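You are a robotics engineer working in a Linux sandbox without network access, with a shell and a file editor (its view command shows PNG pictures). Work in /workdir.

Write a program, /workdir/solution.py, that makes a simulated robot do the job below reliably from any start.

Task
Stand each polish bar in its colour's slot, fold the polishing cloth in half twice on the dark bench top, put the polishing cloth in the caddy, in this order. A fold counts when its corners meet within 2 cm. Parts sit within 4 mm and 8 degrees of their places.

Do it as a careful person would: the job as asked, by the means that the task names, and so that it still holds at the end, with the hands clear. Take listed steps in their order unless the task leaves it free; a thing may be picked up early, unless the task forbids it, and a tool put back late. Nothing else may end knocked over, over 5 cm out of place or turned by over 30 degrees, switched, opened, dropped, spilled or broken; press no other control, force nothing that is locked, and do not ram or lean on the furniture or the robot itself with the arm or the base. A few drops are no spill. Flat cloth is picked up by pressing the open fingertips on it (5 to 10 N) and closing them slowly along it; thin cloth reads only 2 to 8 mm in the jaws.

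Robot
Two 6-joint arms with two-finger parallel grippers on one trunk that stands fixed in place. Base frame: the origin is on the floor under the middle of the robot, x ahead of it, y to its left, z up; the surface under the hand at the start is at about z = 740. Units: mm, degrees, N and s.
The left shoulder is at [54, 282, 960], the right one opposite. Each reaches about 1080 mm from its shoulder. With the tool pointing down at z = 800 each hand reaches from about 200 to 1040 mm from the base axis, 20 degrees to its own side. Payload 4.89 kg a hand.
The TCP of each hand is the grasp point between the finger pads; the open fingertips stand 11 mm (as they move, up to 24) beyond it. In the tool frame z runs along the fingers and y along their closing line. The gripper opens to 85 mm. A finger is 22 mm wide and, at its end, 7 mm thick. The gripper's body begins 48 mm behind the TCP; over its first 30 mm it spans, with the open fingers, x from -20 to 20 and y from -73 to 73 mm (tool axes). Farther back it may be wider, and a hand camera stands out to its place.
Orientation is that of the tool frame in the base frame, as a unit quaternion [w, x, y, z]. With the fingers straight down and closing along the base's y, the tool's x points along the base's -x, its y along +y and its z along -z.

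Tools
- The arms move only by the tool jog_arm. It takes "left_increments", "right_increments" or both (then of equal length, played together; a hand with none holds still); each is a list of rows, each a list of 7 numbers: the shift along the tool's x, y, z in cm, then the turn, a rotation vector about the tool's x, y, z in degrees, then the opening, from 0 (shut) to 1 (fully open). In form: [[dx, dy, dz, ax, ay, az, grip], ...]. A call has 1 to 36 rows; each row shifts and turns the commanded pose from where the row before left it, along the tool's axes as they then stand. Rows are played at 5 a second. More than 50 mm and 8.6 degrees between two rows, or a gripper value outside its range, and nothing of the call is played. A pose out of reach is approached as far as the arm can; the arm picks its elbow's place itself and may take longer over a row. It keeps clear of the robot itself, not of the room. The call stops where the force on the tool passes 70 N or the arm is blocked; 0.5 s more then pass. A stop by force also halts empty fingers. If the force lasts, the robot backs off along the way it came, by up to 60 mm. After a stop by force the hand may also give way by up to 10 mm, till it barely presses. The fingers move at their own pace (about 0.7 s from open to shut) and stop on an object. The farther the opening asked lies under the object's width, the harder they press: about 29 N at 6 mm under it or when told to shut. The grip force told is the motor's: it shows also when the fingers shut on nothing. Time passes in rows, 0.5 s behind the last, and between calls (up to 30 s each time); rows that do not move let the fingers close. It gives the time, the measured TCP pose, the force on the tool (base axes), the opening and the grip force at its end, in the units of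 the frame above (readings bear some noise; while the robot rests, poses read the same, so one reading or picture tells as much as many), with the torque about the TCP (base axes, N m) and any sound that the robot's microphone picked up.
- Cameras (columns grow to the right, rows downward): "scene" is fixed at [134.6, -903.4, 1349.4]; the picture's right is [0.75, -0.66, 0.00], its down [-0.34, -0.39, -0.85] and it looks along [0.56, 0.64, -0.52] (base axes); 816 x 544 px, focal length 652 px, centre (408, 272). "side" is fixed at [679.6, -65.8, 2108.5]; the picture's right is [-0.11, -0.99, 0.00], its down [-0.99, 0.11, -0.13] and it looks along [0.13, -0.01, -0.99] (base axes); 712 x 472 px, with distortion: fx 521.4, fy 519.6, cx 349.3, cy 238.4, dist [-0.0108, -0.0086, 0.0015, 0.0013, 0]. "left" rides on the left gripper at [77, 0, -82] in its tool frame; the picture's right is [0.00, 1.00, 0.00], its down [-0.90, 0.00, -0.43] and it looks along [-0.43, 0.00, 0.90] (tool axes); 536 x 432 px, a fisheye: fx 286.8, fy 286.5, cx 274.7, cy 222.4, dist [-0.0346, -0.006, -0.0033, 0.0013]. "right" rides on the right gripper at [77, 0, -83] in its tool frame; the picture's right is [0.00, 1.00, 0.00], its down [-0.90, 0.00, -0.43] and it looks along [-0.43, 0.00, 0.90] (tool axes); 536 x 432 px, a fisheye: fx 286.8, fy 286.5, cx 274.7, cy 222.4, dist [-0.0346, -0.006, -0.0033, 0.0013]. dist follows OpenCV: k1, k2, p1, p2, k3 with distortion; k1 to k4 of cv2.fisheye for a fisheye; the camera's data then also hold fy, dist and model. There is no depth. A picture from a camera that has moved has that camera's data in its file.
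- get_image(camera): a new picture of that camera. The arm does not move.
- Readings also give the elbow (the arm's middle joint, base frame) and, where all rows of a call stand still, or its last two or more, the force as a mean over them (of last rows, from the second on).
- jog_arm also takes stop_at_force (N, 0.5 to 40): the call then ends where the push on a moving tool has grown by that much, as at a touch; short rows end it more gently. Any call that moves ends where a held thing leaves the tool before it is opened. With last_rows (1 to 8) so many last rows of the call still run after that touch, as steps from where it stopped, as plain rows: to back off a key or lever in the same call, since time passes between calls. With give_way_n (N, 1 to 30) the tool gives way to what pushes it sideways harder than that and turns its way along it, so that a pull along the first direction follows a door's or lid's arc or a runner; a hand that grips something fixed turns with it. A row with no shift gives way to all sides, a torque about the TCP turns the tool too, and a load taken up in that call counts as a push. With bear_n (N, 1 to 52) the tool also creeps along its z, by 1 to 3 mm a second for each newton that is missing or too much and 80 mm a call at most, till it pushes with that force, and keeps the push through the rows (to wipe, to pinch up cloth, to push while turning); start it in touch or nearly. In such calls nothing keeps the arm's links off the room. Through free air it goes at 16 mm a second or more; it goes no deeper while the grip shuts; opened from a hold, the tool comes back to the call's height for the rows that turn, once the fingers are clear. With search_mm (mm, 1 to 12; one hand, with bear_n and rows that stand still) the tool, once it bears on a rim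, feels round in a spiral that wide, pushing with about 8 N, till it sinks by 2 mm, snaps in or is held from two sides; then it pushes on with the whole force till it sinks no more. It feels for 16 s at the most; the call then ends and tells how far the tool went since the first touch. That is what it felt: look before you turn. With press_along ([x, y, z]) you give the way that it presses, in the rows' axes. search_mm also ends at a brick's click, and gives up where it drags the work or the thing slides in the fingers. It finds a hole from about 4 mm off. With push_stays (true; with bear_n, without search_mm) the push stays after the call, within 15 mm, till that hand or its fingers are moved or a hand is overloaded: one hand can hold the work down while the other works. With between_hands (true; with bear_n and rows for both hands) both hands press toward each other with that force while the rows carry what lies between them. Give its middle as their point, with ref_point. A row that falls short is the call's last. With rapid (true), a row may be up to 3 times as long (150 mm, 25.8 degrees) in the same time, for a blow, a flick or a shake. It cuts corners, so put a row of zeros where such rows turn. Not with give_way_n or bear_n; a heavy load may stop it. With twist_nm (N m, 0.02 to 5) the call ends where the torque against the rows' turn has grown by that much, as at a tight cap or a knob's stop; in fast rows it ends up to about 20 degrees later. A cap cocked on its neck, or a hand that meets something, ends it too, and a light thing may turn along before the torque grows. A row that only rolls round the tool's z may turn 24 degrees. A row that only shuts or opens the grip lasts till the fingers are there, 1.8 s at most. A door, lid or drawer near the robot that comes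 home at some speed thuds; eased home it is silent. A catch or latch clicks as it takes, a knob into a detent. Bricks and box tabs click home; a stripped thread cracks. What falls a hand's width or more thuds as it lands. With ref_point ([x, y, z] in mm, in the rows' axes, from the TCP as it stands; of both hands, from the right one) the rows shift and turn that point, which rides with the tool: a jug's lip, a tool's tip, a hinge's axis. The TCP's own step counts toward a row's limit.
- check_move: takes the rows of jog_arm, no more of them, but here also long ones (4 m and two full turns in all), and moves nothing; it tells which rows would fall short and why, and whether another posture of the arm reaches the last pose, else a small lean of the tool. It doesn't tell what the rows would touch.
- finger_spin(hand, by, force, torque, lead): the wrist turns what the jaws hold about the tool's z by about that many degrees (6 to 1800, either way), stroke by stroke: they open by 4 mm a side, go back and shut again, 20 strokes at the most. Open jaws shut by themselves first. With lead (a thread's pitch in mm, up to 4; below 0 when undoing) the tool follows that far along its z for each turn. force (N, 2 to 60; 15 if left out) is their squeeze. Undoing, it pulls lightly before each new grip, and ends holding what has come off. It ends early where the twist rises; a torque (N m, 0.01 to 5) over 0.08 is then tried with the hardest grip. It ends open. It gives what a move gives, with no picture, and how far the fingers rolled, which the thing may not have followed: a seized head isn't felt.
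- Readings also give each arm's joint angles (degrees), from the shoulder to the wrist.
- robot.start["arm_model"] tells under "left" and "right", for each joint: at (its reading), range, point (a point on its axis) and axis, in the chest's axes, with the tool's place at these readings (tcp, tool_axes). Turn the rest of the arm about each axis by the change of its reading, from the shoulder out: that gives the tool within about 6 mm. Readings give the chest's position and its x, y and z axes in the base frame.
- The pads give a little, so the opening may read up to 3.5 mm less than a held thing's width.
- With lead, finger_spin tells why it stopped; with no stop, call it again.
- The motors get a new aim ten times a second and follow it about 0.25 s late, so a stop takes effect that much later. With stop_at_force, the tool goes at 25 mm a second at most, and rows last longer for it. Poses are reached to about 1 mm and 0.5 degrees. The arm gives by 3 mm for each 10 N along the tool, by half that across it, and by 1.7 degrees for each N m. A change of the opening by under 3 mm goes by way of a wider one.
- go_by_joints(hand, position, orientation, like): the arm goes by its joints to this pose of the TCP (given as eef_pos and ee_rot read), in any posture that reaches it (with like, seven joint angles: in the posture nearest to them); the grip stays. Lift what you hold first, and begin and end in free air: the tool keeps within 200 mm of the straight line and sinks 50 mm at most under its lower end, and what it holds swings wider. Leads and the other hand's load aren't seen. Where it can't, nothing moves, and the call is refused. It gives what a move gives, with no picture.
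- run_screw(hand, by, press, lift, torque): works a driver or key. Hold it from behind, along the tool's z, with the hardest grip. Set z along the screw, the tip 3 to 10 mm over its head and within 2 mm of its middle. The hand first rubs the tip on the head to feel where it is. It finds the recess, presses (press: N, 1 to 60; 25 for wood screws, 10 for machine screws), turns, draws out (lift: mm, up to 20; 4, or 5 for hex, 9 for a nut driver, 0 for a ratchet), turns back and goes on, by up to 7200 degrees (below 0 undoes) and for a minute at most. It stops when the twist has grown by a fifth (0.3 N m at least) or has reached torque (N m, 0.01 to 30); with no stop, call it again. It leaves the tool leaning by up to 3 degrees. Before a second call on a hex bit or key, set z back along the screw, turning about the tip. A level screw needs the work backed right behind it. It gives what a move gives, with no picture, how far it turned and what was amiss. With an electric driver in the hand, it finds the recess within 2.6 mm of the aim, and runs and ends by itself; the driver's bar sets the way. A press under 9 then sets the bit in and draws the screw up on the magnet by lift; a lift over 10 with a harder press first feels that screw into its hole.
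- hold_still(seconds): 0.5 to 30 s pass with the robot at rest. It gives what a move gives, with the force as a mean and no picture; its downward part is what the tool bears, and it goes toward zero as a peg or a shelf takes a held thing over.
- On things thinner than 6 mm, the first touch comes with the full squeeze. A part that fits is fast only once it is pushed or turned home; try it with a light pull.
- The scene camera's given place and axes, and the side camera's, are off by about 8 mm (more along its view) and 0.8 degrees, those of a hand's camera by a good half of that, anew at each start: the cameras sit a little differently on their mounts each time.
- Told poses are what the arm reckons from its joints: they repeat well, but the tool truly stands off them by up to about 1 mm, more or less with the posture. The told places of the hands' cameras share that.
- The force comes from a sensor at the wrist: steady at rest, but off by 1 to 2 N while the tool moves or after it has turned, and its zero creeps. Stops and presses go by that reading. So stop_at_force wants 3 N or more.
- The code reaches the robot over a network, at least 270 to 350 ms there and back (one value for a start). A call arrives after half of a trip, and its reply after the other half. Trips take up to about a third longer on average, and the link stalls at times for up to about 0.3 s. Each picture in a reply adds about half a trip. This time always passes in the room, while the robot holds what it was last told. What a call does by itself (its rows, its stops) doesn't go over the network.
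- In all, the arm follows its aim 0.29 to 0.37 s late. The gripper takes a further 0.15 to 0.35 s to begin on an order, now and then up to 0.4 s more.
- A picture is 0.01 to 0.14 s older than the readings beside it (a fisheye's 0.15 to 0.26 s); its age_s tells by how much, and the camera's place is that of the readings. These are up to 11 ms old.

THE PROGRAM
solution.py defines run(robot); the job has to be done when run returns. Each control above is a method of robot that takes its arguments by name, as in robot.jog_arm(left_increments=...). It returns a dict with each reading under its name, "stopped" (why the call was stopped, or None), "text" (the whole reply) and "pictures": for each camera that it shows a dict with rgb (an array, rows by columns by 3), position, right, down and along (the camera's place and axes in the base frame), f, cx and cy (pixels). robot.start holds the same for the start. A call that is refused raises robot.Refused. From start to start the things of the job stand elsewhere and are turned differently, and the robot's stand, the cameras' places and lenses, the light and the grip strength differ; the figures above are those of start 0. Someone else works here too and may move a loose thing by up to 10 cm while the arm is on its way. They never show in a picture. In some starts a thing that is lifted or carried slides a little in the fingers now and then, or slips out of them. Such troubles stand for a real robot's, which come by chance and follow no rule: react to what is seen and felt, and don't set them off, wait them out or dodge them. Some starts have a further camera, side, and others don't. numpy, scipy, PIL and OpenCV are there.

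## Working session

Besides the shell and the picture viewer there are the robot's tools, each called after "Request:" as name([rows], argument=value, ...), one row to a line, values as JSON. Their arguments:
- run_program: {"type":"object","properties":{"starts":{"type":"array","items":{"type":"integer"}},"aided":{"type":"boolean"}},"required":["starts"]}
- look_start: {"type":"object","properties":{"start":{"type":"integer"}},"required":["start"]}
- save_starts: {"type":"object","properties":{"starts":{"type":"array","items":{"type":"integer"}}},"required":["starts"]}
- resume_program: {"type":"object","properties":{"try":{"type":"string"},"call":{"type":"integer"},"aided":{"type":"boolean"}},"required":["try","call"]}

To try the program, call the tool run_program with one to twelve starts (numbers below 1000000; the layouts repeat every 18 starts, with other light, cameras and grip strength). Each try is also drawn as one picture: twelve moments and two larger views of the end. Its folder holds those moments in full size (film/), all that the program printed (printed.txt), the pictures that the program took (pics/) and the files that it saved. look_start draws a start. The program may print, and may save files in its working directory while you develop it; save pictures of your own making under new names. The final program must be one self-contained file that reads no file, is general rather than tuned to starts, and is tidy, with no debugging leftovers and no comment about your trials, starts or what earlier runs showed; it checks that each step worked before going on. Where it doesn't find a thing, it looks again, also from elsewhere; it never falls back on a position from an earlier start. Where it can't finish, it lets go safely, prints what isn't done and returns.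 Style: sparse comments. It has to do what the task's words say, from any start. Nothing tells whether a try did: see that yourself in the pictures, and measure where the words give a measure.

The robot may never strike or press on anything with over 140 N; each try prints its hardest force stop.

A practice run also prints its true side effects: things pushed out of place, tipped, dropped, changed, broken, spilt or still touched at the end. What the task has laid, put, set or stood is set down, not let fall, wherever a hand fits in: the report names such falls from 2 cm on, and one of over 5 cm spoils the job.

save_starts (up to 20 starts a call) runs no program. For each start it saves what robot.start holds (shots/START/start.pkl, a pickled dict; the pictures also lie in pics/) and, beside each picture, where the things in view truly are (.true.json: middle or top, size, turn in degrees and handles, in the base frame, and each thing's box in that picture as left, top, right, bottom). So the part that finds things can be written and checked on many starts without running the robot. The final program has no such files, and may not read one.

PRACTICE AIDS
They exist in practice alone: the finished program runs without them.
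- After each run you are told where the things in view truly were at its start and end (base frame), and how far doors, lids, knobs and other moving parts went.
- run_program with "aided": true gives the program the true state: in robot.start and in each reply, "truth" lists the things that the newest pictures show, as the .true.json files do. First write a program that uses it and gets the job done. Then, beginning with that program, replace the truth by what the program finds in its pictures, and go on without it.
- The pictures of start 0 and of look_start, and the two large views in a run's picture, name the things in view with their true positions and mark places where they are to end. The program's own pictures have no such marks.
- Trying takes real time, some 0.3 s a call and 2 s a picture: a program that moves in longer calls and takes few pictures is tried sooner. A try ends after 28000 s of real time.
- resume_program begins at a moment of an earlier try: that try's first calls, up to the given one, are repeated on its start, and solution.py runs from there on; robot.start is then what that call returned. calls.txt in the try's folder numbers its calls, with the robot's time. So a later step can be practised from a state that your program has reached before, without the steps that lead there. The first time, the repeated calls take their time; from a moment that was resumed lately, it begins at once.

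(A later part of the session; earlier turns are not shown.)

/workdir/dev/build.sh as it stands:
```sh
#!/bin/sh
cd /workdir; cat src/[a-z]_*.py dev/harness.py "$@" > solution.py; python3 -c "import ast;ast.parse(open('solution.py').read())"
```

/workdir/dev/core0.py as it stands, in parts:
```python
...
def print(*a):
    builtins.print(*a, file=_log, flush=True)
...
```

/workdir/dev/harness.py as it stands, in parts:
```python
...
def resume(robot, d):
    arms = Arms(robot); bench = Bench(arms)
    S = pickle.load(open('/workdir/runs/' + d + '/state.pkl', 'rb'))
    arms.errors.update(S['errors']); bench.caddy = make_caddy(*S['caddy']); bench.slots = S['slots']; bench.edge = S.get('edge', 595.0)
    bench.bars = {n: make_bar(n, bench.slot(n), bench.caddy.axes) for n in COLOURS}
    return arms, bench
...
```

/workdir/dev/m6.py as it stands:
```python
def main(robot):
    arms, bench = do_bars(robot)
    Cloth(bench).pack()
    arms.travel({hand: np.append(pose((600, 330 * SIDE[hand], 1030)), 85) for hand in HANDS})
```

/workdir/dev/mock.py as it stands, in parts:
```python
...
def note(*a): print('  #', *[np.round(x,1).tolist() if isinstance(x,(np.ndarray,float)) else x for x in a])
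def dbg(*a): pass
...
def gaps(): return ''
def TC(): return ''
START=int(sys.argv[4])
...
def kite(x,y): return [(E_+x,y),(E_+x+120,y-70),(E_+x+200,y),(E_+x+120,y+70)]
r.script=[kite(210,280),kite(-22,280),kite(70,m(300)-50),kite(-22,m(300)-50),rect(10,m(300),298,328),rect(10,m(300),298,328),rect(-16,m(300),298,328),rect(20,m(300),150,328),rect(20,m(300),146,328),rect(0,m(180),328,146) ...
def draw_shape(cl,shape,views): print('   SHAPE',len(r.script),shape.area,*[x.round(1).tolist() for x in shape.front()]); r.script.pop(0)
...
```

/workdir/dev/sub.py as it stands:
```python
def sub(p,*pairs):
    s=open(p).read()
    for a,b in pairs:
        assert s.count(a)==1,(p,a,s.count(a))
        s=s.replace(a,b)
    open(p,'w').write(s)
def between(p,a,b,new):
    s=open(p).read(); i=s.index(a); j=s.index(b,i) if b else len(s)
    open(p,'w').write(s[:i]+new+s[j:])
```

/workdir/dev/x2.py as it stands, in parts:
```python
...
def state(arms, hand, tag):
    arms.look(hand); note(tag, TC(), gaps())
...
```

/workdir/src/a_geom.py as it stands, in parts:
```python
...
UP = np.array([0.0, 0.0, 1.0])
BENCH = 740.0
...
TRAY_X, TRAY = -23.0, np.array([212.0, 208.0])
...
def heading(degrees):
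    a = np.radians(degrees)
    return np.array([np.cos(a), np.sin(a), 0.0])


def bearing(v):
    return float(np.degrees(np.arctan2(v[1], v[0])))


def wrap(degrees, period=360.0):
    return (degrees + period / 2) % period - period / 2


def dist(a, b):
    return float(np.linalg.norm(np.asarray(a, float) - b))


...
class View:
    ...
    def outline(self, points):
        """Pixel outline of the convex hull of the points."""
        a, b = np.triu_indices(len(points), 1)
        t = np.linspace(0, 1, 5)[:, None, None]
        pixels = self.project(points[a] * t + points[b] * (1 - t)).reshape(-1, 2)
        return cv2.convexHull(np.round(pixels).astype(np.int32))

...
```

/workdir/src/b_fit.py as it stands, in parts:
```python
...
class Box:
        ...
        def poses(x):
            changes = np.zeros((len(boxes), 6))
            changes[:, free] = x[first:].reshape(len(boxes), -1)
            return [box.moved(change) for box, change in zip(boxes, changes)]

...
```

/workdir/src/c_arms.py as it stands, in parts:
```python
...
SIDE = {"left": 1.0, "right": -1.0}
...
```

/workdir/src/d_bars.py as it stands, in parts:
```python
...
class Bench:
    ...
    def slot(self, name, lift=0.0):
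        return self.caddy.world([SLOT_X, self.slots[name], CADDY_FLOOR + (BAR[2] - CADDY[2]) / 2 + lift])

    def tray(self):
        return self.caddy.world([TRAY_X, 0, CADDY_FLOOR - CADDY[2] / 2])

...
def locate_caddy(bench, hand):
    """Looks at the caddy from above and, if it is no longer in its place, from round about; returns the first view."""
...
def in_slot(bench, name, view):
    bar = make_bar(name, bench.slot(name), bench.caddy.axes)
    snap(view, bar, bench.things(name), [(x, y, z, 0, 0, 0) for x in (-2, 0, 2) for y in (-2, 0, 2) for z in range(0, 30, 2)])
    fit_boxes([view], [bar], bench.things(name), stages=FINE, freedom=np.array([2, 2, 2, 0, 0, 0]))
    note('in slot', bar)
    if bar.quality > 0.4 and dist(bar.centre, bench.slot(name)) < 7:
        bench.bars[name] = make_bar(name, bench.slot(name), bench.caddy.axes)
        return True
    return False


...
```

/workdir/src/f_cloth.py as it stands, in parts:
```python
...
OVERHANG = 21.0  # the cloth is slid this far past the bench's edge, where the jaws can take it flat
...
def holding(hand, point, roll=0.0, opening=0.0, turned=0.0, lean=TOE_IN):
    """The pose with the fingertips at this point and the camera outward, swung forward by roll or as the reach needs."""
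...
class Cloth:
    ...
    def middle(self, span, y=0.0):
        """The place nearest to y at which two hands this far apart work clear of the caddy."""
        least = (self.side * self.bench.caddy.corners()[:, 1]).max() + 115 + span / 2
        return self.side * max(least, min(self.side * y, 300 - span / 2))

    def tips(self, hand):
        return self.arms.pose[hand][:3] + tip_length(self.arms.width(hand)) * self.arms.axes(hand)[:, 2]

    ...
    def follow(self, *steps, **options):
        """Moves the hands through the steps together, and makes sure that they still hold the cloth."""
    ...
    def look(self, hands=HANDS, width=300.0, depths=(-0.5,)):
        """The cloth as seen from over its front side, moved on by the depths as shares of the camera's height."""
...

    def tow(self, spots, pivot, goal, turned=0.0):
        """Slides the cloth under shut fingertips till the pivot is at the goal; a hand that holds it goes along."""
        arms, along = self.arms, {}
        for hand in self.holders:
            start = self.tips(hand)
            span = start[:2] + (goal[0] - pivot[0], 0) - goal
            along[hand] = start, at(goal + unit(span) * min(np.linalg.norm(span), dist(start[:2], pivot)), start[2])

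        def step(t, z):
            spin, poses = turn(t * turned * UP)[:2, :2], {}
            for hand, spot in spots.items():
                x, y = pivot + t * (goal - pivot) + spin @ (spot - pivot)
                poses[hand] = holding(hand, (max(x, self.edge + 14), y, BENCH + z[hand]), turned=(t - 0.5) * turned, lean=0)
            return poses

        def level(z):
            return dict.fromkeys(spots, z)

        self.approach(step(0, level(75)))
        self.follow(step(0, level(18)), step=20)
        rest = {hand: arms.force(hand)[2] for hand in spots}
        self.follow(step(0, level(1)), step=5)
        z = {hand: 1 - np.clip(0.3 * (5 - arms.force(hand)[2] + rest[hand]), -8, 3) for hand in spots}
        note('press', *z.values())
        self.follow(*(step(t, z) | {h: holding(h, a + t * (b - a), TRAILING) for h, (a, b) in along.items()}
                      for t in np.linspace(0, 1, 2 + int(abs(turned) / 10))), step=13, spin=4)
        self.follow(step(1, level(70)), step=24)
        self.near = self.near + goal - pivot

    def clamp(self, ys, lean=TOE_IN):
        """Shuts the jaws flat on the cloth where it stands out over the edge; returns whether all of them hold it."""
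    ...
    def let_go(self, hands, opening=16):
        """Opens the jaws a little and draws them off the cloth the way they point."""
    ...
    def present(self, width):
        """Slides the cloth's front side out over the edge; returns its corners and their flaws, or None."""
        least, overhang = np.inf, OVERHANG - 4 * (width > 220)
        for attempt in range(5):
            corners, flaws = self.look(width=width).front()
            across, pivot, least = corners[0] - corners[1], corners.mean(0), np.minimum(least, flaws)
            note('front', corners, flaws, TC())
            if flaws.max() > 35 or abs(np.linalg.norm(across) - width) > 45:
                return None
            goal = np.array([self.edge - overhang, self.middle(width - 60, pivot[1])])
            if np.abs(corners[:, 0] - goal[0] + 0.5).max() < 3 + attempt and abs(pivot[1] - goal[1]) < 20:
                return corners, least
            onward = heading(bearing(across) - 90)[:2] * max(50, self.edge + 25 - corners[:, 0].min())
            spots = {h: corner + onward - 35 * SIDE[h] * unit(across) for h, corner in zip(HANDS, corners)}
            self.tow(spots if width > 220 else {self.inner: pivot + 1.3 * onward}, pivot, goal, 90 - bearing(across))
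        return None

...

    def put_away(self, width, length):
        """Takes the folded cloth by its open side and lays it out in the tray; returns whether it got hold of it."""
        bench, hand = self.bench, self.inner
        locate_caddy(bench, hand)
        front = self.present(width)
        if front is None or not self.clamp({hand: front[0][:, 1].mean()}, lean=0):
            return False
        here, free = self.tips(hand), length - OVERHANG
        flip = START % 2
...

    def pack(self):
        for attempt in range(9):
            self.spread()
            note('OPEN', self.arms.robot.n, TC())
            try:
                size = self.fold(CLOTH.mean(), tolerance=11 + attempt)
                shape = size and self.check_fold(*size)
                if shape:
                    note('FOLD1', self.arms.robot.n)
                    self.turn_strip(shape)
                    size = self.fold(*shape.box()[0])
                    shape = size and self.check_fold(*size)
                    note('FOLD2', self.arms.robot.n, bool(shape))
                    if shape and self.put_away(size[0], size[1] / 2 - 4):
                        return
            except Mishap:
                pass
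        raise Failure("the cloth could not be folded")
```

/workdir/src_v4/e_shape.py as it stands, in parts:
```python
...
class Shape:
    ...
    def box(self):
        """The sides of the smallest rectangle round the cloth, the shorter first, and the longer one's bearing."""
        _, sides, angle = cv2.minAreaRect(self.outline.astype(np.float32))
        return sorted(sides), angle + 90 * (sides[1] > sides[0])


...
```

```bash
cd /workdir; cat > /tmp/e.py <<'E'
import sys; sys.path.insert(0,'dev')
from sub import *
sub('src/d_bars.py',("dist(bar.centre, bench.slot(name)) < 7:","dist(bar.centre, bench.slot(name)) < 16:"))
sub('src/f_cloth.py',
('''    def tow(self, spots, pivot, goal, turned=0.0):
        """Slides the cloth under shut fingertips till the pivot is at the goal; a hand that holds it goes along."""
''','''    def tow(self, spots, pivot, goal, turned=0.0, opening=0.0):
        """Slides the cloth under the fingertips till the pivot is at the goal; a hand that holds it goes along."""
'''),
('''                poses[hand] = holding(hand, (max(x, self.edge + 14), y, BENCH + z[hand]), turned=(t - 0.5) * turned, lean=0)
''','''                yaw = (t - 0.5) * turned + 90 * SIDE[hand] * (opening > 0)
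                poses[hand] = holding(hand, (max(x, self.edge + 14), y, BENCH + z[hand]), 0, opening, yaw, 0)
'''),
('''            self.tow(spots if width > 220 else {self.inner: pivot + 1.3 * onward}, pivot, goal, 90 - bearing(across))
''','''            if width > 220:
                self.tow(spots, pivot, goal, 90 - bearing(across))
            else:
                self.tow({self.inner: pivot + 1.3 * onward}, pivot, goal, 90 - bearing(across), 80)
'''))
between('src/f_cloth.py','    def put_away(self','    def pack(self','''    def put_away(self, shape, width, length):
        """Takes the folded cloth by its crease and draws it over the caddy's wall into the tray."""
        bench, hand = self.bench, self.inner
        goal = np.array([self.edge + length / 2 + 45, self.middle(width - 60, shape.centre[1])])
        self.tow({hand: shape.centre}, shape.centre, goal, 180, 80)
        locate_caddy(bench, hand)
        front = self.present(width)
        if front is None or not self.clamp({hand: front[0][:, 1].mean()}, lean=0):
            return False
        here, free = self.tips(hand), length - OVERHANG
        way = max(bench.caddy.yaw + np.array([90, -90]), key=lambda a: self.side * heading(a)[1])

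        def over(ahead, height, roll):
            point = bench.tray() + (ahead + length / 2 - free) * heading(way) + height * UP
            return {hand: holding(hand, point, -roll, turned=wrap(way - 180), lean=0)}

        self.follow(*({hand: holding(hand, here + (x, 0, z), roll, lean=0)} for x, z, roll in ((8, 40, 55), (35, 125, 25), (70, free + 40, 0))),
                    over(215, free + 25, 0), step=20)
        dbg(self.arms, [hand])
        self.follow(over(200, free + 5, 5), over(130, free - 30, 20), over(60, 70, 30), over(15, 38, 30), over(0, 20, 26), step=12)
        self.follow(over(0, 10, 26), step=5, stop_at_force=6)
        dbg(self.arms, [hand])
        self.let_go([hand], 22)
        self.arms.look(hand)
        locate_caddy(bench, hand); note('IN TRAY', TC(), gaps())
        return True

''')
sub('src/f_cloth.py',("self.put_away(size[0], size[1] / 2 - 4)","self.put_away(shape, size[0], size[1] / 2)"))
E
python3 /tmp/e.py
cat > dev/m8.py <<'E'
def main(robot):
    import glob
    d = sorted(f for f in glob.glob(f'/workdir/runs/01[89]_start{START}/state.pkl'))[-1].split('/')[-2]
    arms, bench = resume(robot, d)
    c = Cloth(bench); C = TC(); c.near = np.array([C[:, 0].min(), C[:, 1].max() - 75])
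    shape = c.look([c.inner]); sides = shape.box()[0]; note('START', sides, gaps())
    w = np.ptp(shape.outline[:, 1]); l = np.ptp(shape.outline[:, 0])
    c.put_away(shape, w, l)
E
sh dev/build.sh dev/m8.py; sed -i 's/rect(20,m(110),160,146),rect(20,m(110),160,146),rect(20,m(110),160,146),rect(-20/rect(20,m(110),160,146),rect(20,m(110),160,146),rect(40,m(110),160,146),rect(-20/' dev/mock.py; python3 dev/mock.py 645 -420 0 0 | tail -32; python3 dev/mock.py 595 -212 180 0 | tail -12
```

```text
  # press -0.5
87 r 29 [759, 0, 752, -2, 0, 0] 80 margin 48 
88 r 29 [772, 0, 752, 90, 0, 0] 80 margin 65 
89 r 3 [772, 0, 822, 90, 0, 0] 80 margin 65 
90 l 14 [560, 91, 978, -90, 5, 20] 85 margin 48 
90 r 14 [560, -91, 978, 90, 5, -20] 85 margin 54 
   SHAPE 4 24246.0 [[683.5, 73.3], [683.5, -74.6]] [1.7, 2.0]
  # front [[683.5, 73.3], [683.5, -74.6]] [1.7, 2.0] 
91 l 17 [560, 480, 1000, -90, 0, 0] 85 margin 48 
91 r 17 [748, -1, 828, 0, 0, 0] 80 margin 56 
92 r 3 [748, -1, 771, 0, 0, 0] 80 margin 65 
93 r 4 [748, -1, 754, 0, 0, 0] 80 margin 65 
  # press -0.5
94 r 6 [689, -1, 752, 0, 0, 0] 80 margin 65 
95 r 3 [689, -1, 822, 0, 0, 0] 80 margin 65 
96 l 19 [492, 91, 978, -90, 5, 20] 85 margin 48 
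96 r 19 [492, -91, 978, 90, 5, -20] 85 margin 56 
   SHAPE 3 24270.75 [[623.5, 74.2], [623.5, -74.3]] [1.9, 1.7]
  # front [[623.5, 74.2], [623.5, -74.3]] [1.9, 1.7] 
97 l 12 [560, 480, 1000, -90, 0, 0] 85 margin 48 
97 r 12 [577, 0, 863, 90, 0, -30] 70 margin 49 
98 r 5 [561, 0, 753, 90, 0, -65] 70 margin 29 
99 r 5 [628, 0, 753, 90, 0, -65] 70 margin 30 
100 r 6 [620, 0, 756, 90, 0, -65] 0 margin 32 
101 r 28 [871, -266, 941, 0, 0, 0] 0 margin 34 
102 r 26 [871, -492, 790, 0, 0, 26] 0 margin 37 
103 r 3 [871, -492, 780, 0, 0, 26] 0 margin 41 
104 r 4 [871, -492, 782, 0, 0, 26] 22 margin 41 
105 r 4 [871, -515, 801, 0, 0, 26] 22 margin 41 
106 r 4 [871, -522, 867, 0, 0, 26] 22 margin 41 
  # IN TRAY  
3.4017921290000004
96 r 11 [527, 70, 863, 90, 0, -30] 70 margin 46 
97 r 5 [511, 70, 753, 90, 0, -65] 70 margin 21 
98 r 5 [578, 70, 753, 90, 0, -65] 70 margin 22 
99 r 6 [570, 70, 756, 90, 0, -65] 0 margin 25 
100 r 24 [808, -59, 942, 0, 0, 0] 0 margin 27 
101 r 26 [808, -284, 790, 0, 0, 26] 0 margin 35 
102 r 3 [808, -284, 780, 0, 0, 26] 0 margin 39 
103 r 4 [808, -284, 782, 0, 0, 26] 22 margin 39 
104 r 4 [808, -308, 801, 0, 0, 26] 22 margin 39 
105 r 4 [808, -315, 867, 0, 0, 26] 22 margin 39 
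  # IN TRAY  
2.624751505
```

```bash
cd /workdir; sh dev/build.sh dev/m6.py; python3 -m pyflakes solution.py 2>/dev/null | head
```

```text
(no output)
```

Request:
run_program(starts=[7,8,9,10,12,13,15,16], aided=true)

```text
start 7: the program ran to its end; ended at 771 s after 385 calls; force stops 0; side effects: none; picture: runs/021_start7/film.png
truly, at the start (base frame, mm): black polish bar middle [754.0, -264.0, 777.0], turned 171.0 degrees; brown polish bar middle [850.0, 307.0, 777.0], turned -156.0 degrees; white polish bar middle [702.0, -498.0, 777.0], turned -124.0 degrees; green polish bar middle [906.0, 99.0, 777.0], turned -115.0 degrees; blue polish bar middle [729.0, -134.0, 777.0], turned -2.0 degrees; red polish bar middle [720.0, -49.0, 777.0], turned -101.0 degrees; polishing cloth middle [991.0, 208.0, 760.0], its own corners [[898.0, 263.0, 742.0], [956.0, 196.0, 741.0], [940.0, 159.0, 741.0], [1078.0, 273.0, 741.0]], 22% lying open; dark bench top top [995.0, -90.0, 740.0], turned -90.0 degrees; caddy top [871.0, -420.0, 748.0], turned -90.0 degrees; caddy middle [894.0, -420.0, 758.0], turned -90.0 degrees
truly, at the end (base frame, mm): black polish bar middle [999.0, -335.0, 785.0], turned 90.0 degrees; brown polish bar middle [1000.0, -370.0, 785.0], turned 91.0 degrees; white polish bar middle [1000.0, -404.0, 785.0], turned -89.0 degrees; green polish bar middle [999.0, -441.0, 785.0], turned -89.0 degrees; blue polish bar middle [1002.0, -476.0, 785.0], turned -89.0 degrees; red polish bar middle [1002.0, -509.0, 785.0], turned -89.0 degrees; polishing cloth middle [865.0, -430.0, 752.0], its own corners [[797.0, -347.0, 754.0], [799.0, -348.0, 753.0], [794.0, -349.0, 752.0], [792.0, -356.0, 749.0]], 26% lying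 open; dark bench top top [995.0, -90.0, 740.0], turned -90.0 degrees; caddy top [867.0, -425.0, 748.0], turned -89.0 degrees; caddy middle [890.0, -424.0, 758.0], turned -89.0 degrees

start 8: the program ran to its end; ended at 1015 s after 557 calls; force stops 0; side effects: none; picture: runs/021_start8/film.png
truly, at the start (base frame, mm): black polish bar middle [815.0, -532.0, 777.0], turned 118.0 degrees; brown polish bar middle [903.0, -13.0, 777.0], turned -81.0 degrees; white polish bar middle [681.0, -385.0, 777.0], turned -18.0 degrees; green polish bar middle [707.0, 307.0, 777.0], turned 105.0 degrees; blue polish bar middle [661.0, -570.0, 777.0], turned 34.0 degrees; red polish bar middle [801.0, 410.0, 777.0], turned 70.0 degrees; polishing cloth middle [886.0, 261.0, 757.0], its own corners [[797.0, 323.0, 741.0], [864.0, 269.0, 746.0], [877.0, 194.0, 765.0], [935.0, 363.0, 741.0]], 26% lying open; dark bench top top [945.0, -90.0, 740.0], turned -90.0 degrees; caddy top [808.0, -212.0, 748.0], turned 90.0 degrees; caddy middle [785.0, -212.0, 758.0], turned 90.0 degrees
truly, at the end (base frame, mm): black polish bar middle [674.0, -298.0, 785.0], turned 90.0 degrees; brown polish bar middle [675.0, -264.0, 785.0], turned -90.0 degrees; white polish bar middle [675.0, -229.0, 785.0], turned -90.0 degrees; green polish bar middle [675.0, -194.0, 785.0], turned 89.0 degrees; blue polish bar middle [675.0, -159.0, 785.0], turned 90.0 degrees; red polish bar middle [676.0, -123.0, 785.0], turned 90.0 degrees; polishing cloth middle [737.0, 147.0, 741.0], its own corners [[571.0, 283.0, 720.0], [582.0, -8.0, 741.0], [914.0, 21.0, 747.0], [898.0, 293.0, 741.0]], 95% lying open; dark bench top top [945.0, -90.0, 740.0], turned -90.0 degrees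; caddy top [808.0, -212.0, 748.0], turned 90.0 degrees; caddy middle [785.0, -212.0, 758.0], turned 90.0 degrees
ion.py", line 1512, in run
    main(Spy(robot))
    ~~~~^^^^^^^^^^^^
  File "solution.py", line 1567, in main
    Cloth(bench).pack()
    ~~~~~~~~~~~~~~~~~^^
  File "solution.py", line 1461, in pack
    raise Failure("the cloth could not be folded")
<run_path>.Failure: the cloth could not be folded

start 9: the program ran to its end; ended at 665 s after 330 calls; force stops 0; side effects: none; picture: runs/021_start9/film.png
truly, at the start (base frame, mm): black polish bar middle [694.0, -463.0, 777.0], turned -24.0 degrees; brown polish bar middle [769.0, 132.0, 777.0], turned -3.0 degrees; white polish bar middle [707.0, -226.0, 777.0], turned 125.0 degrees; green polish bar middle [715.0, 49.0, 777.0], turned 51.0 degrees; blue polish bar middle [739.0, -56.0, 777.0], turned 41.0 degrees; red polish bar middle [901.0, 136.0, 777.0], turned 160.0 degrees; polishing cloth middle [938.0, 340.0, 758.0], its own corners [[880.0, 432.0, 744.0], [918.0, 357.0, 743.0], [890.0, 187.0, 742.0], [1064.0, 374.0, 741.0]], 33% lying open; dark bench top top [995.0, -40.0, 740.0], turned -90.0 degrees; caddy top [871.0, -370.0, 748.0], turned -90.0 degrees; caddy middle [894.0, -370.0, 758.0], turned -90.0 degrees
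truly, at the end (base frame, mm): black polish bar middle [1002.0, -283.0, 785.0], turned -91.0 degrees; brown polish bar middle [1001.0, -319.0, 785.0], turned -91.0 degrees; white polish bar middle [1002.0, -354.0, 785.0], turned 89.0 degrees; green polish bar middle [1002.0, -388.0, 785.0], turned 89.0 degrees; blue polish bar middle [1002.0, -424.0, 785.0], turned 89.0 degrees; red polish bar middle [1001.0, -458.0, 785.0], turned 90.0 degrees; polishing cloth middle [867.0, -376.0, 752.0], its own corners [[788.0, -300.0, 754.0], [788.0, -310.0, 749.0], [791.0, -299.0, 750.0], [792.0, -302.0, 752.0]], 26% lying open; dark bench top top [995.0, -40.0, 740.0], turned -90.0 degrees; caddy top [868.0, -369.0, 748.0], turned -91.0 degrees; caddy middle [891.0, -370.0, 758.0], turned -91.0 degrees

start 10: the program ran to its end; ended at 811 s after 378 calls; force stops 0; side effects: kit cloth is still touched; picture: runs/021_start10/film.png
truly, at the start (base frame, mm): black polish bar middle [709.0, -257.0, 777.0], turned -121.0 degrees; brown polish bar middle [748.0, 45.0, 777.0], turned 138.0 degrees; white polish bar middle [838.0, -158.0, 777.0], turned 82.0 degrees; green polish bar middle [850.0, 181.0, 777.0], turned 6.0 degrees; blue polish bar middle [769.0, -42.0, 777.0], turned -13.0 degrees; red polish bar middle [732.0, 143.0, 777.0], turned 20.0 degrees; polishing cloth middle [933.0, 305.0, 758.0], its own corners [[863.0, 377.0, 742.0], [916.0, 321.0, 742.0], [892.0, 249.0, 741.0], [1014.0, 394.0, 741.0]], 25% lying open; dark bench top top [995.0, -40.0, 740.0], turned -90.0 degrees; caddy top [871.0, -370.0, 748.0], turned -90.0 degrees; caddy middle [894.0, -370.0, 758.0], turned -90.0 degrees
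truly, at the end (base frame, mm): black polish bar middle [1002.0, -283.0, 785.0], turned -91.0 degrees; brown polish bar middle [1002.0, -319.0, 785.0], turned 90.0 degrees; white polish bar middle [1002.0, -354.0, 785.0], turned 89.0 degrees; green polish bar middle [1001.0, -389.0, 785.0], turned -90.0 degrees; blue polish bar middle [1001.0, -423.0, 785.0], turned -90.0 degrees; red polish bar middle [1000.0, -457.0, 785.0], turned -91.0 degrees; polishing cloth middle [875.0, -17.0, 748.0], its own corners [[942.0, 129.0, 783.0], [951.0, -125.0, 764.0], [955.0, -153.0, 756.0], [700.0, -24.0, 743.0]], 50% lying open; dark bench top top [995.0, -40.0, 740.0], turned -90.0 degrees; caddy top [868.0, -370.0, 748.0], turned -90.0 degrees; caddy middle [891.0, -370.0, 758.0], turned -90.0 degrees; leaflet middle [1178.0, -321.0, 873.0], turned -96.0 degrees
eply = self.robot.jog_arm(**{h + "_increments": c.tolist() for h, c in chunk.items()}, **options)
  File "solution.py", line 1489, in jog_arm
    if time.time() - s.t0 > LIMIT: raise RuntimeError('dev limit')
                                   ^^^^^^^^^^^^^^^^^^^^^^^^^^^^^^^
RuntimeError: dev limit

start 12: the program ran to its end; ended at 845 s after 403 calls; force stops 0; side effects: none; picture: runs/021_start12/film.png
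truly, at the start (base frame, mm): black polish bar middle [697.0, -39.0, 777.0], turned 99.0 degrees; brown polish bar middle [877.0, 118.0, 777.0], turned -165.0 degrees; white polish bar middle [644.0, -233.0, 777.0], turned -18.0 degrees; green polish bar middle [769.0, 483.0, 777.0], turned 172.0 degrees; blue polish bar middle [763.0, 123.0, 777.0], turned 106.0 degrees; red polish bar middle [915.0, 187.0, 777.0], turned 103.0 degrees; polishing cloth middle [949.0, 301.0, 760.0], its own corners [[869.0, 365.0, 748.0], [929.0, 310.0, 741.0], [901.0, 261.0, 741.0], [1022.0, 372.0, 744.0]], 22% lying open; dark bench top top [945.0, 10.0, 740.0], turned -90.0 degrees; caddy top [821.0, -320.0, 748.0], turned -90.0 degrees; caddy middle [844.0, -320.0, 758.0], turned -90.0 degrees
truly, at the end (base frame, mm): black polish bar middle [953.0, -233.0, 785.0], turned 90.0 degrees; brown polish bar middle [953.0, -268.0, 785.0], turned 90.0 degrees; white polish bar middle [953.0, -303.0, 785.0], turned -90.0 degrees; green polish bar middle [954.0, -337.0, 785.0], turned 90.0 degrees; blue polish bar middle [952.0, -373.0, 785.0], turned 90.0 degrees; red polish bar middle [953.0, -408.0, 785.0], turned 91.0 degrees; polishing cloth middle [817.0, -328.0, 752.0], its own corners [[738.0, -254.0, 756.0], [734.0, -262.0, 749.0], [738.0, -255.0, 750.0], [741.0, -255.0, 752.0]], 26% lying open; dark bench top top [945.0, 10.0, 740.0], turned -90.0 degrees; caddy top [820.0, -321.0, 748.0], turned -90.0 degrees; caddy middle [843.0, -320.0, 758.0], turned -90.0 degrees

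start 13: the program ran to its end; ended at 766 s after 359 calls; force stops 0; side effects: none; picture: runs/021_start13/film.png
truly, at the start (base frame, mm): black polish bar middle [654.0, -347.0, 777.0], turned 107.0 degrees; brown polish bar middle [662.0, 201.0, 777.0], turned 0.0 degrees; white polish bar middle [660.0, -520.0, 777.0], turned -56.0 degrees; green polish bar middle [769.0, 39.0, 777.0], turned 169.0 degrees; blue polish bar middle [714.0, -203.0, 777.0], turned -42.0 degrees; red polish bar middle [836.0, -9.0, 777.0], turned 176.0 degrees; polishing cloth middle [931.0, 307.0, 758.0], its own corners [[859.0, 382.0, 751.0], [917.0, 319.0, 741.0], [893.0, 149.0, 757.0], [1050.0, 365.0, 741.0]], 31% lying open; dark bench top top [945.0, -90.0, 740.0], turned -90.0 degrees; caddy top [821.0, -420.0, 748.0], turned -90.0 degrees; caddy middle [844.0, -420.0, 758.0], turned -90.0 degrees
truly, at the end (base frame, mm): black polish bar middle [953.0, -333.0, 785.0], turned 90.0 degrees; brown polish bar middle [952.0, -368.0, 785.0], turned -90.0 degrees; white polish bar middle [953.0, -403.0, 785.0], turned -90.0 degrees; green polish bar middle [952.0, -438.0, 785.0], turned 90.0 degrees; blue polish bar middle [952.0, -472.0, 785.0], turned -90.0 degrees; red polish bar middle [952.0, -508.0, 785.0], turned 90.0 degrees; polishing cloth middle [815.0, -428.0, 752.0], its own corners [[734.0, -358.0, 763.0], [732.0, -367.0, 749.0], [733.0, -356.0, 749.0], [734.0, -358.0, 751.0]], 25% lying open; dark bench top top [945.0, -90.0, 740.0], turned -90.0 degrees; caddy top [819.0, -420.0, 748.0], turned -90.0 degrees; caddy middle [842.0, -420.0, 758.0], turned -90.0 degrees

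start 15: the program ran to its end; ended at 890 s after 407 calls; force stops 0; side effects: kit cloth is still touched; picture: runs/021_start15/film.png
truly, at the start (base frame, mm): black polish bar middle [743.0, -25.0, 777.0], turned 30.0 degrees; brown polish bar middle [900.0, 209.0, 777.0], turned -39.0 degrees; white polish bar middle [725.0, -234.0, 777.0], turned 171.0 degrees; green polish bar middle [709.0, 146.0, 777.0], turned 23.0 degrees; blue polish bar middle [851.0, -2.0, 777.0], turned 164.0 degrees; red polish bar middle [881.0, 444.0, 777.0], turned -77.0 degrees; polishing cloth middle [978.0, 291.0, 759.0], its own corners [[883.0, 321.0, 748.0], [952.0, 287.0, 741.0], [949.0, 213.0, 741.0], [1045.0, 376.0, 741.0]], 23% lying open; dark bench top top [995.0, 10.0, 740.0], turned -90.0 degrees; caddy top [871.0, -320.0, 748.0], turned -90.0 degrees
truly, at the end (base frame, mm): black polish bar middle [1002.0, -233.0, 785.0], turned -90.0 degrees; brown polish bar middle [1002.0, -269.0, 785.0], turned -90.0 degrees; white polish bar middle [1002.0, -304.0, 785.0], turned 90.0 degrees; green polish bar middle [1002.0, -338.0, 785.0], turned -90.0 degrees; blue polish bar middle [1002.0, -373.0, 785.0], turned 90.0 degrees; red polish bar middle [1001.0, -408.0, 785.0], turned -90.0 degrees; polishing cloth middle [936.0, 39.0, 753.0], its own corners [[837.0, 97.0, 743.0], [957.0, -79.0, 765.0], [958.0, -90.0, 767.0], [824.0, 47.0, 741.0]], 24% lying open; dark bench top top [995.0, 10.0, 740.0], turned -90.0 degrees; caddy top [869.0, -320.0, 748.0], turned -90.0 degrees; caddy middle [892.0, -320.0, 758.0], turned -90.0 degrees; leaflet middle [1228.0, -305.0, 873.0], turned -91.0 degrees
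eply = self.robot.jog_arm(**{h + "_increments": c.tolist() for h, c in chunk.items()}, **options)
  File "solution.py", line 1489, in jog_arm
    if time.time() - s.t0 > LIMIT: raise RuntimeError('dev limit')
                                   ^^^^^^^^^^^^^^^^^^^^^^^^^^^^^^^
RuntimeError: dev limit

start 16: the program ran to its end; ended at 837 s after 392 calls; force stops 0; side effects: none; picture: runs/021_start16/film.png
truly, at the start (base frame, mm): black polish bar middle [776.0, -475.0, 777.0], turned -166.0 degrees; brown polish bar middle [864.0, 198.0, 777.0], turned -122.0 degrees; white polish bar middle [833.0, -171.0, 777.0], turned 80.0 degrees; green polish bar middle [693.0, 261.0, 777.0], turned -17.0 degrees; blue polish bar middle [788.0, -5.0, 777.0], turned 3.0 degrees; red polish bar middle [936.0, 135.0, 777.0], turned 48.0 degrees; polishing cloth middle [894.0, 278.0, 762.0], its own corners [[834.0, 371.0, 741.0], [872.0, 290.0, 742.0], [862.0, 252.0, 773.0], [1020.0, 308.0, 741.0]], 25% lying open; dark bench top top [945.0, 10.0, 740.0], turned -90.0 degrees; caddy top [821.0, -320.0, 748.0], turned -90.0 degrees; caddy middle [844.0, -320.0, 758.0], turned -90.0 degrees
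truly, at the end (base frame, mm): black polish bar middle [951.0, -235.0, 785.0], turned -89.0 degrees; brown polish bar middle [953.0, -270.0, 785.0], turned -89.0 degrees; white polish bar middle [954.0, -306.0, 785.0], turned 91.0 degrees; green polish bar middle [954.0, -341.0, 785.0], turned -90.0 degrees; blue polish bar middle [954.0, -375.0, 785.0], turned -89.0 degrees; red polish bar middle [953.0, -410.0, 785.0], turned 91.0 degrees; polishing cloth middle [815.0, -333.0, 752.0], its own corners [[733.0, -265.0, 749.0], [746.0, -253.0, 752.0], [743.0, -255.0, 753.0], [744.0, -252.0, 753.0]], 27% lying open; dark bench top top [945.0, 10.0, 740.0], turned -90.0 degrees; caddy top [820.0, -325.0, 748.0], turned -89.0 degrees; caddy middle [843.0, -324.0, 758.0], turned -89.0 degrees
```

```bash
cd /workdir; for s in 8 10 15; do echo "=== $s"; sed -n '/BARS DONE/,$p' runs/021_start$s/log.txt | grep "#" | grep -v "press\|INTOOL\|shape\|Traceback" | sed 's/, /,/g; s/\.0\b//g' | cut -c1-190 | head -70; done
```

```text
=== 8
   # BARS DONE 115
   # stretched 407.15
   # stretched 261.10
   # OPEN 181 [[594,303,753],[604,6,745],[911,10,748],[928,279,741]]
   # front [[606.9,305.2],[603.1,5.6]] [0.5,4.3] [[594,303,753],[604,6,745],[911,10,748],[928,279,741]]
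   # front [[563.9,303.2],[576.7,4.5]] [0.3,2.8] [[572,300,721],[581,5,738],[912,26,748],[901,292,741]]
   # front [[564.6,300.4],[579.5,4.4]] [0.7,3.2] [[573,298,722],[583,4,741],[912,26,748],[901,292,741]]
   # front [[563.7,297.8],[580.8,1.9]] [0.5,4.1] [[573,296,721],[584,2,743],[912,26,748],[901,292,741]]
   # front [[563.9,295.2],[580.4,-0.6]] [1,3.8] [[572,293,721],[583,-1,742],[913,26,748],[901,292,741]]
   # OPEN 223 [[572,292,721],[582,-1,741],[913,26,748],[901,292,741]]
   # front [[563.3,293.4],[579.5,-1.3]] [1.7,3.2] [[572,292,721],[582,-1,741],[913,26,748],[901,292,741]]
   # front [[563.3,292.9],[580.1,-2.7]] [0.6,3.5] [[572,290,720],[583,-3,742],[913,26,748],[901,292,741]]
   # front [[561.9,290.5],[578.8,-4.9]] [0.5,3] [[571,288,720],[582,-5,741],[913,25,748],[900,292,741]]
   # front [[562.4,287.7],[580.6,-7.1]] [1.6,4] [[571,285,719],[583,-7,742],[914,24,748],[899,293,741]]
   # front [[562.2,287.2],[579.9,-7.5]] [0.7,3.8] [[572,285,719],[583,-8,742],[914,24,748],[899,293,741]]
   # OPEN 265 [[571,283,719],[583,-9,742],[914,24,748],[899,293,741]]
   # front [[560.6,286.6],[580.2,-8.5]] [0.3,3.9] [[571,283,719],[583,-9,742],[914,24,748],[899,293,741]]
   # front [[562.1,285.7],[579.6,-8.4]] [1.6,3.4] [[572,284,719],[583,-8,742],[914,23,748],[899,293,741]]
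   # front [[562.3,287],[579.6,-7.6]] [0.5,3.7] [[572,284,719],[583,-8,742],[914,23,748],[899,293,741]]
   # front [[562.1,285.9],[579.1,-7.8]] [1.6,3.6] [[572,284,719],[583,-8,742],[914,23,748],[899,293,741]]
   # front [[561.4,286.1],[580.5,-8.2]] [1,2.9] [[572,284,719],[583,-8,742],[914,23,748],[899,293,741]]
   # OPEN 307 [[572,284,719],[582,-8,741],[914,22,747],[899,293,741]]
   # front [[561.2,286.4],[578.6,-7.3]] [0.9,3.2] [[572,284,719],[582,-8,741],[914,22,747],[899,293,741]]
   # front [[562.5,286.3],[579.5,-8.1]] [1.4,3.8] [[572,284,719],[583,-8,741],[914,22,747],[899,293,741]]
   # front [[562.1,286.5],[579.5,-7.9]] [0.7,3.9] [[572,284,719],[583,-8,742],[914,22,747],[899,293,741]]
   # front [[562,286.3],[578.2,-6.6]] [1.3,3.6] [[572,284,719],[582,-7,741],[914,22,747],[899,293,741]]
   # front [[561.9,286.4],[580.1,-7.7]] [0.8,3.3] [[572,284,719],[583,-8,742],[914,22,747],[899,293,741]]
   # OPEN 349 [[572,284,719],[583,-8,742],[914,22,747],[899,293,741]]
   # front [[561.5,286.8],[579.7,-7.8]] [0.2,3.7] [[572,284,719],[583,-8,742],[914,22,747],[899,293,741]]
   # front [[561.2,286.1],[580.2,-8.9]] [0.7,3.6] [[571,283,719],[583,-9,741],[914,22,747],[899,293,741]]
   # front [[561.7,285.6],[579.3,-8.7]] [1,3.5] [[571,283,719],[582,-8,741],[914,22,747],[899,293,741]]
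   # front [[562,285.7],[579.7,-8.1]] [1.3,3.5] [[572,283,719],[583,-8,742],[914,22,747],[899,293,741]]
   # front [[561.9,285.6],[579.9,-8]] [1.1,4.1] [[572,283,719],[583,-8,742],[914,22,747],[899,293,741]]
   # OPEN 391 [[572,284,719],[582,-8,741],[914,22,747],[899,293,741]]
   # front [[561.3,285.7],[578.8,-8.4]] [1.4,4.1] [[572,284,719],[582,-8,741],[914,22,747],[899,293,741]]
   # front [[562,285.8],[580.2,-8.8]] [0.6,3.9] [[572,283,719],[583,-8,742],[914,22,747],[899,293,741]]
   # front [[561.5,285.4],[580,-8.1]] [0.9,3.8] [[571,283,719],[583,-8,742],[914,22,747],[899,293,741]]
   # front [[562.3,285.7],[580,-9]] [1.6,4.1] [[572,283,719],[583,-9,742],[914,22,747],[899,293,741]]
   # front [[561.9,285.3],[580.2,-8.4]] [1.2,3.7] [[571,283,719],[583,-8,742],[914,22,747],[899,293,741]]
   # OPEN 433 [[572,283,719],[582,-8,741],[914,22,747],[899,293,741]]
   # front [[561.3,285.4],[578.9,-7.5]] [1,3.1] [[572,283,719],[582,-8,741],[914,22,747],[899,293,741]]
   # front [[562.1,285.5],[579.8,-9.2]] [0.8,3.7] [[571,283,719],[583,-9,742],[914,22,747],[898,293,741]]
   # front [[562.1,285.5],[580.1,-8.3]] [0.8,3.4] [[572,283,719],[583,-8,742],[914,22,747],[898,293,741]]
   # front [[562,284.8],[579.8,-8.7]] [1.6,3.3] [[571,283,719],[583,-9,741],[914,22,747],[898,293,741]]
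   # front [[561.7,284.9],[579.9,-8.3]] [1.4,3.5] [[572,283,719],[583,-8,741],[914,22,747],[898,293,741]]
   # OPEN 475 [[572,283,719],[583,-8,741],[914,22,747],[898,293,741]]
   # front [[561.5,285.2],[580,-8.4]] [1.5,3.5] [[572,283,719],[583,-8,741],[914,22,747],[898,293,741]]
   # front [[561.7,285.2],[579.8,-7.9]] [0.9,3.4] [[572,283,719],[582,-8,741],[914,22,747],[898,293,741]]
   # front [[562.2,285.9],[578.9,-8]] [1.1,3.1] [[572,283,719],[582,-8,741],[914,21,747],[898,293,741]]
   # front [[561.5,285.3],[579.1,-8.2]] [1.5,3.8] [[571,283,719],[582,-8,741],[914,21,747],[898,293,741]]
   # front [[562,285.4],[579.7,-7.6]] [0.7,3.6] [[571,283,719],[583,-8,741],[914,21,747],[898,293,741]]
   # OPEN 517 [[572,283,719],[582,-8,741],[914,21,747],[898,293,741]]
   # front [[561.1,285.4],[578,-7.5]] [1.3,3.6] [[572,283,719],[582,-8,741],[914,21,747],[898,293,741]]
   # front [[561.7,285.9],[579.6,-7.8]] [0.8,3.3] [[572,283,719],[583,-8,741],[914,21,747],[898,293,741]]
   # front [[562.5,284.7],[579.4,-8.2]] [2.1,3.5] [[572,283,719],[582,-8,741],[914,21,747],[898,293,741]]
   # front [[562.2,285.7],[579.9,-7.7]] [0.7,3.2] [[571,283,719],[582,-7,741],[914,21,747],[898,293,741]]
   # front [[561.8,285.8],[579.8,-8.3]] [1.3,3.4] [[572,283,719],[582,-8,741],[914,21,747],[898,293,741]]
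=== 10
   # BARS DONE 129
   # stretched 277.02
   # stretched 245.61
   # OPEN 204 [[636,127,742],[678,-168,744],[977,-130,762],[929,122,766]]
   # front [[633.4,125.3],[680.9,-167.7]] [1.6,2.3] [[636,127,742],[678,-168,744],[977,-130,762],[929,122,766]]
   # front [[622.3,132.4],[628.2,-163.2]] [2.6,1] [[630,133,736],[627,-162,739],[958,-164,741],[963,124,741]]
   # front [[624.6,132.9],[628.2,-163.3]] [1.6,0.7] [[631,134,736],[627,-162,739],[958,-164,741],[963,124,741]]
   # offsets [[15.9,-19.8],[12.8,18.1]]
   # ends [[662.2,146.5],[661.8,-146.5]] [4.1,3.2] 296.29 292.96 [[843,149,883],[843,-147,885],[666,-147,744],[662,144,742]]
   # CHECK [169.8,299.6] [164,296.3] 0.97 01:294 02:296 03:6 12:4 13:290 23:292 [[663,148,745],[657,-146,745],[660,-148,743],[662,144,741]]
   # FOLD1 246
   # front [[655.4,54],[667,-93]] [85.1,1.8] [[946,98,745],[654,73,745],[653,70,743],[942,99,741]]
   # FOLD2 254 False
   # stretched 244.58
   # stretched 204.45
   # SLIP ['left','right'] ['right']
   # stretched 256.84
=== 15
   # BARS DONE 179
   # stretched 345.47
   # stretched 271.01
   # OPEN 262 [[653,163,746],[709,-128,746],[982,-90,741],[906,181,744]]
   # front [[656.1,161.9],[709.8,-127.6]] [1.1,4.2] [[653,163,746],[709,-128,746],[982,-90,741],[906,181,744]]
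   # front [[622.9,180],[628.7,-108]] [0.7,2.3] [[626,181,736],[628,-111,744],[912,-121,743],[876,170,743]]
   # front [[626.6,178.9],[629.1,-109.5]] [0.7,3] [[627,181,740],[628,-111,744],[912,-121,743],[876,170,743]]
   # offsets [[14.9,-18.9],[11.4,19.3]]
   # ends [[661.7,174],[670.5,-121.2]] [5.7,0.5] 288.34 295.30 [[845,180,887],[845,-114,886],[669,-122,741],[666,173,742]]
   # CHECK [172.4,297.5] [164,288.3] 0.96 01:292 02:295 03:8 12:6 13:292 23:295 [[658,173,745],[667,-119,746],[667,-122,741],[665,173,741]]
   # FOLD1 304
   # front [[655.1,70.2],[669.1,-92.2]] [93,2.1] [[947,101,745],[656,72,746],[653,72,741],[948,94,741]]
   # FOLD2 313 False
   # stretched 244.18
   # stretched 173.69
   # stretched 169.68
```

```bash
cd /workdir; cat dev/shapes.py; python3 - <<'E'
import cv2,glob,numpy as np
def pick(s,lo,hi): return [cv2.imread(f) for f in sorted(glob.glob(f'runs/021_start{s}/shape_*.png')) if lo<=int(f[-8:-4])<=hi]
ims=pick(8,178,200)[:4]+pick(10,240,262)[:4]+pick(15,298,320)[:4]
print(len(ims))
while len(ims)%4: ims.append(np.zeros_like(ims[0]))
cv2.imwrite('dev/t.png',np.vstack([np.hstack(ims[k:k+4]) for k in range(0,len(ims),4)]))
E
sed -n '/FOLD1 246/,/FOLD2 254/p' runs/021_start10/log.txt | cut -c1-200;  sed -n '/OPEN 181/,/^.202/p' runs/021_start8/log.txt | cut -c1-200
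```

```text
import sys,glob,cv2,numpy as np
# shapes.py RUN scale first count cols starts...
run=sys.argv[1]; s=float(sys.argv[2]); first=int(sys.argv[3]); count=int(sys.argv[4]); cols=int(sys.argv[5]); rows=[]; n=int(330*s)
for st in sys.argv[6:]:
    fs=sorted(glob.glob(f'/workdir/runs/{run}_start{st}/shape_*.png'))
    fs=fs[first:first+count] if first>=0 else fs[-count:]
    ims=[cv2.resize(cv2.imread(f),(n,n),interpolation=cv2.INTER_AREA) for f in fs]
    while len(ims)%cols: ims.append(np.zeros((n,n,3),np.uint8))
    rows+=[np.hstack(ims[k:k+cols]) for k in range(0,len(ims),cols)]
cv2.imwrite('/workdir/dev/t.png',np.vstack(rows))
11
   # FOLD1 246
[247] t=498/1216 l n=9 p=[746.8,119.6,839.8] F=[0.0,-0.2,0.1] w=0.0 gf=19.3  
[247] t=498/1216 r n=9 p=[744.3,-123.7,839.2] F=[0.1,-0.5,0.9] w=0.0 gf=17.3  
[248] t=500/1218 l n=3 p=[746.5,121.3,782.0] F=[0.0,0.1,-0.4] w=0.0 gf=19.1  
[248] t=500/1218 r n=3 p=[743.5,-123.5,782.3] F=[0.6,-0.6,0.3] w=0.0 gf=17.3  
[249] t=501/1222 l n=4 p=[747.0,120.8,765.4] F=[0.3,0.1,1.6] w=0.0 gf=19.1  
[249] t=501/1222 r n=4 p=[743.5,-123.5,767.0] F=[-0.5,-0.4,5.8] w=0.0 gf=17.6  
   # press 0.10 1.15
[250] t=509/1259 l n=34 p=[921.6,11.1,766.5] F=[0.1,2.7,6.1] w=0.0 gf=19.7  
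[250] t=509/1259 r n=34 p=[686.8,-9.0,767.0] F=[-0.5,-2.7,7.1] w=0.0 gf=17.6  
[251] t=510/1264 l n=3 p=[922.1,10.0,772.4] F=[0.5,0.8,-0.6] w=0.0 gf=19.4  
[251] t=510/1264 r n=3 p=[686.4,-6.9,773.2] F=[-0.2,-0.8,0.2] w=0.0 gf=17.1  
[252] t=511/1267 l n=15 p=[920.9,10.1,791.5] F=[0.5,1.1,1.9] w=0.0 gf=18.9  stopped in row 3 (left hand): the arm was blocked (arm near the other 
[252] t=511/1267 r n=15 p=[685.8,-6.8,790.8] F=[-1.4,0.4,1.8] w=0.0 gf=17.8  stopped in row 3 (left hand): the arm was blocked (arm near the other 
[253] look left [([[946,98,745],[654,73,745],[653,70,743],[942,99,741]],0.51,751.0)]
[254] look right [([[946,98,745],[654,73,745],[653,70,743],[942,99,741]],0.51,751.0)]
   # shape 254 13.87 0.51 rss 260
   # front [[655.4, 54.0], [667.0, -93.0]] [85.1, 1.8] [[946.0, 98.0, 745.0], [654.0, 73.0, 745.0], [653.0, 70.0, 743.0], [942.0, 99.0, 741.0]]
   # FOLD2 254 False
   # OPEN 181 [[594.0, 303.0, 753.0], [604.0, 6.0, 745.0], [911.0, 10.0, 748.0], [928.0, 279.0, 741.0]]
[182] t=382/846 l n=14 p=[876.6,280.7,925.1] F=[-0.4,0.2,0.2] w=35.0 gf=0.2  
[182] t=382/846 r n=14 p=[417.6,147.2,1086.6] F=[-1.0,0.0,-0.3] w=85.1 gf=0.1  
[183] look left [([[594,303,753],[604,6,745],[911,10,748],[928,279,741]],0.91,755.0)]
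[184] look right [([[594,303,753],[604,6,745],[911,10,748],[928,279,741]],0.91,755.0)]
   # shape 184 89.42 0.91 rss 244
   # front [[606.9, 305.2], [603.1, 5.6]] [0.5, 4.3] [[594.0, 303.0, 753.0], [604.0, 6.0, 745.0], [911.0, 10.0, 748.0], [928.0, 279.0, 741.0]]
[185] t=387/854 l n=11 p=[656.1,268.7,839.6] F=[0.4,0.2,-0.1] w=0.0 gf=30.2  
[185] t=387/854 r n=11 p=[653.9,39.8,839.0] F=[-0.6,-0.1,0.7] w=0.0 gf=31.6  
[186] t=388/857 l n=3 p=[656.5,269.8,781.0] F=[0.5,0.9,0.7] w=0.0 gf=30.2  
[186] t=388/857 r n=3 p=[654.2,39.9,782.2] F=[-0.7,-0.5,0.7] w=0.0 gf=31.2  
[187] t=390/861 l n=4 p=[656.8,269.7,765.6] F=[0.7,-0.3,0.1] w=0.0 gf=30.4  
[187] t=390/861 r n=4 p=[653.3,40.5,765.4] F=[-1.1,-0.6,1.9] w=0.0 gf=31.2  
   # press -0.68 -0.14
[188] t=392/870 l n=4 p=[628.4,269.8,764.3] F=[3.0,-0.6,4.9] w=0.0 gf=30.6  
[188] t=392/870 r n=4 p=[629.1,40.3,765.2] F=[0.9,-0.2,4.8] w=0.0 gf=31.0  
[189] t=394/877 l n=3 p=[627.5,270.2,832.9] F=[0.2,0.2,-0.3] w=0.0 gf=31.0  
[189] t=394/877 r n=3 p=[626.6,40.5,832.6] F=[-1.3,-0.2,0.6] w=0.0 gf=30.6  
[190] t=396/880 l n=9 p=[431.9,254.4,977.5] F=[0.9,-0.2,0.2] w=85.1 gf=0.1  
[190] t=396/880 r n=9 p=[433.4,58.0,978.7] F=[-1.0,-0.7,-0.3] w=85.1 gf=0.1  
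[191] look left [([[572,300,721],[581,5,738],[912,26,748],[901,292,741]],0.93,763.0)]
[192] look right [([[572,300,721],[581,5,738],[912,26,748],[901,292,741]],0.93,763.0)]
   # shape 192 95.45 0.93 rss 244
   # front [[563.9, 303.2], [576.7, 4.5]] [0.3, 2.8] [[572.0, 300.0, 721.0], [581.0, 5.0, 738.0], [912.0, 26.0, 748.0], [901.0, 292.0, 741.0]]
[193] t=400/887 l n=8 p=[621.7,270.1,838.6] F=[0.3,0.4,0.8] w=0.0 gf=29.0  
[193] t=400/887 r n=8 p=[631.0,42.3,838.3] F=[-1.2,-0.1,0.9] w=0.0 gf=33.1  
[194] t=402/890 l n=3 p=[621.0,270.8,782.0] F=[0.1,0.4,0.6] w=0.0 gf=29.2  
[194] t=402/890 r n=3 p=[631.5,42.1,782.2] F=[-1.1,-0.7,0.4] w=0.0 gf=32.6  
[195] t=403/894 l n=4 p=[621.9,270.7,764.7] F=[0.5,-0.5,1.0] w=0.0 gf=29.0  
[195] t=403/894 r n=4 p=[630.9,41.3,765.3] F=[-0.9,-0.2,1.1] w=0.0 gf=33.2  
   # press -0.38 -0.29
[196] t=405/899 l n=2 p=[633.7,268.1,764.6] F=[-1.0,0.5,2.6] w=0.0 gf=29.4  
[196] t=405/899 r n=2 p=[633.8,39.8,765.2] F=[-1.9,1.4,4.2] w=0.0 gf=32.9  
[197] t=406/905 l n=3 p=[633.9,268.6,833.0] F=[0.5,0.8,-0.5] w=0.0 gf=29.1  
[197] t=406/905 r n=3 p=[634.5,39.3,832.0] F=[-1.2,-0.6,0.3] w=0.0 gf=32.8  
[198] t=409/910 l n=9 p=[437.5,251.2,978.2] F=[0.7,-0.4,-0.3] w=85.1 gf=0.0  
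[198] t=409/910 r n=9 p=[438.1,56.7,978.3] F=[-0.8,-0.1,0.0] w=85.1 gf=0.0  
[199] look left [([[573,298,722],[583,4,741],[912,26,748],[901,292,741]],0.93,763.0)]
[200] look right [([[573,298,722],[583,4,741],[912,26,748],[901,292,741]],0.93,763.0)]
   # shape 200 94.71 0.93 rss 244
   # front [[564.6, 300.4], [579.5, 4.4]] [0.7, 3.2] [[573.0, 298.0, 722.0], [583.0, 4.0, 741.0], [912.0, 26.0, 748.0], [901.0, 292.0, 741.0]]
[201] t=413/918 l n=8 p=[621.8,268.2,838.6] F=[0.3,0.5,0.2] w=0.0 gf=30.8  
[201] t=413/918 r n=8 p=[633.5,41.5,839.9] F=[-1.1,-0.4,0.8] w=0.0 gf=29.7  
[202] t=414/920 l n=3 p=[621.4,267.8,782.1] F=[-0.1,0.3,0.9] w=0.0 gf=30.6  
```

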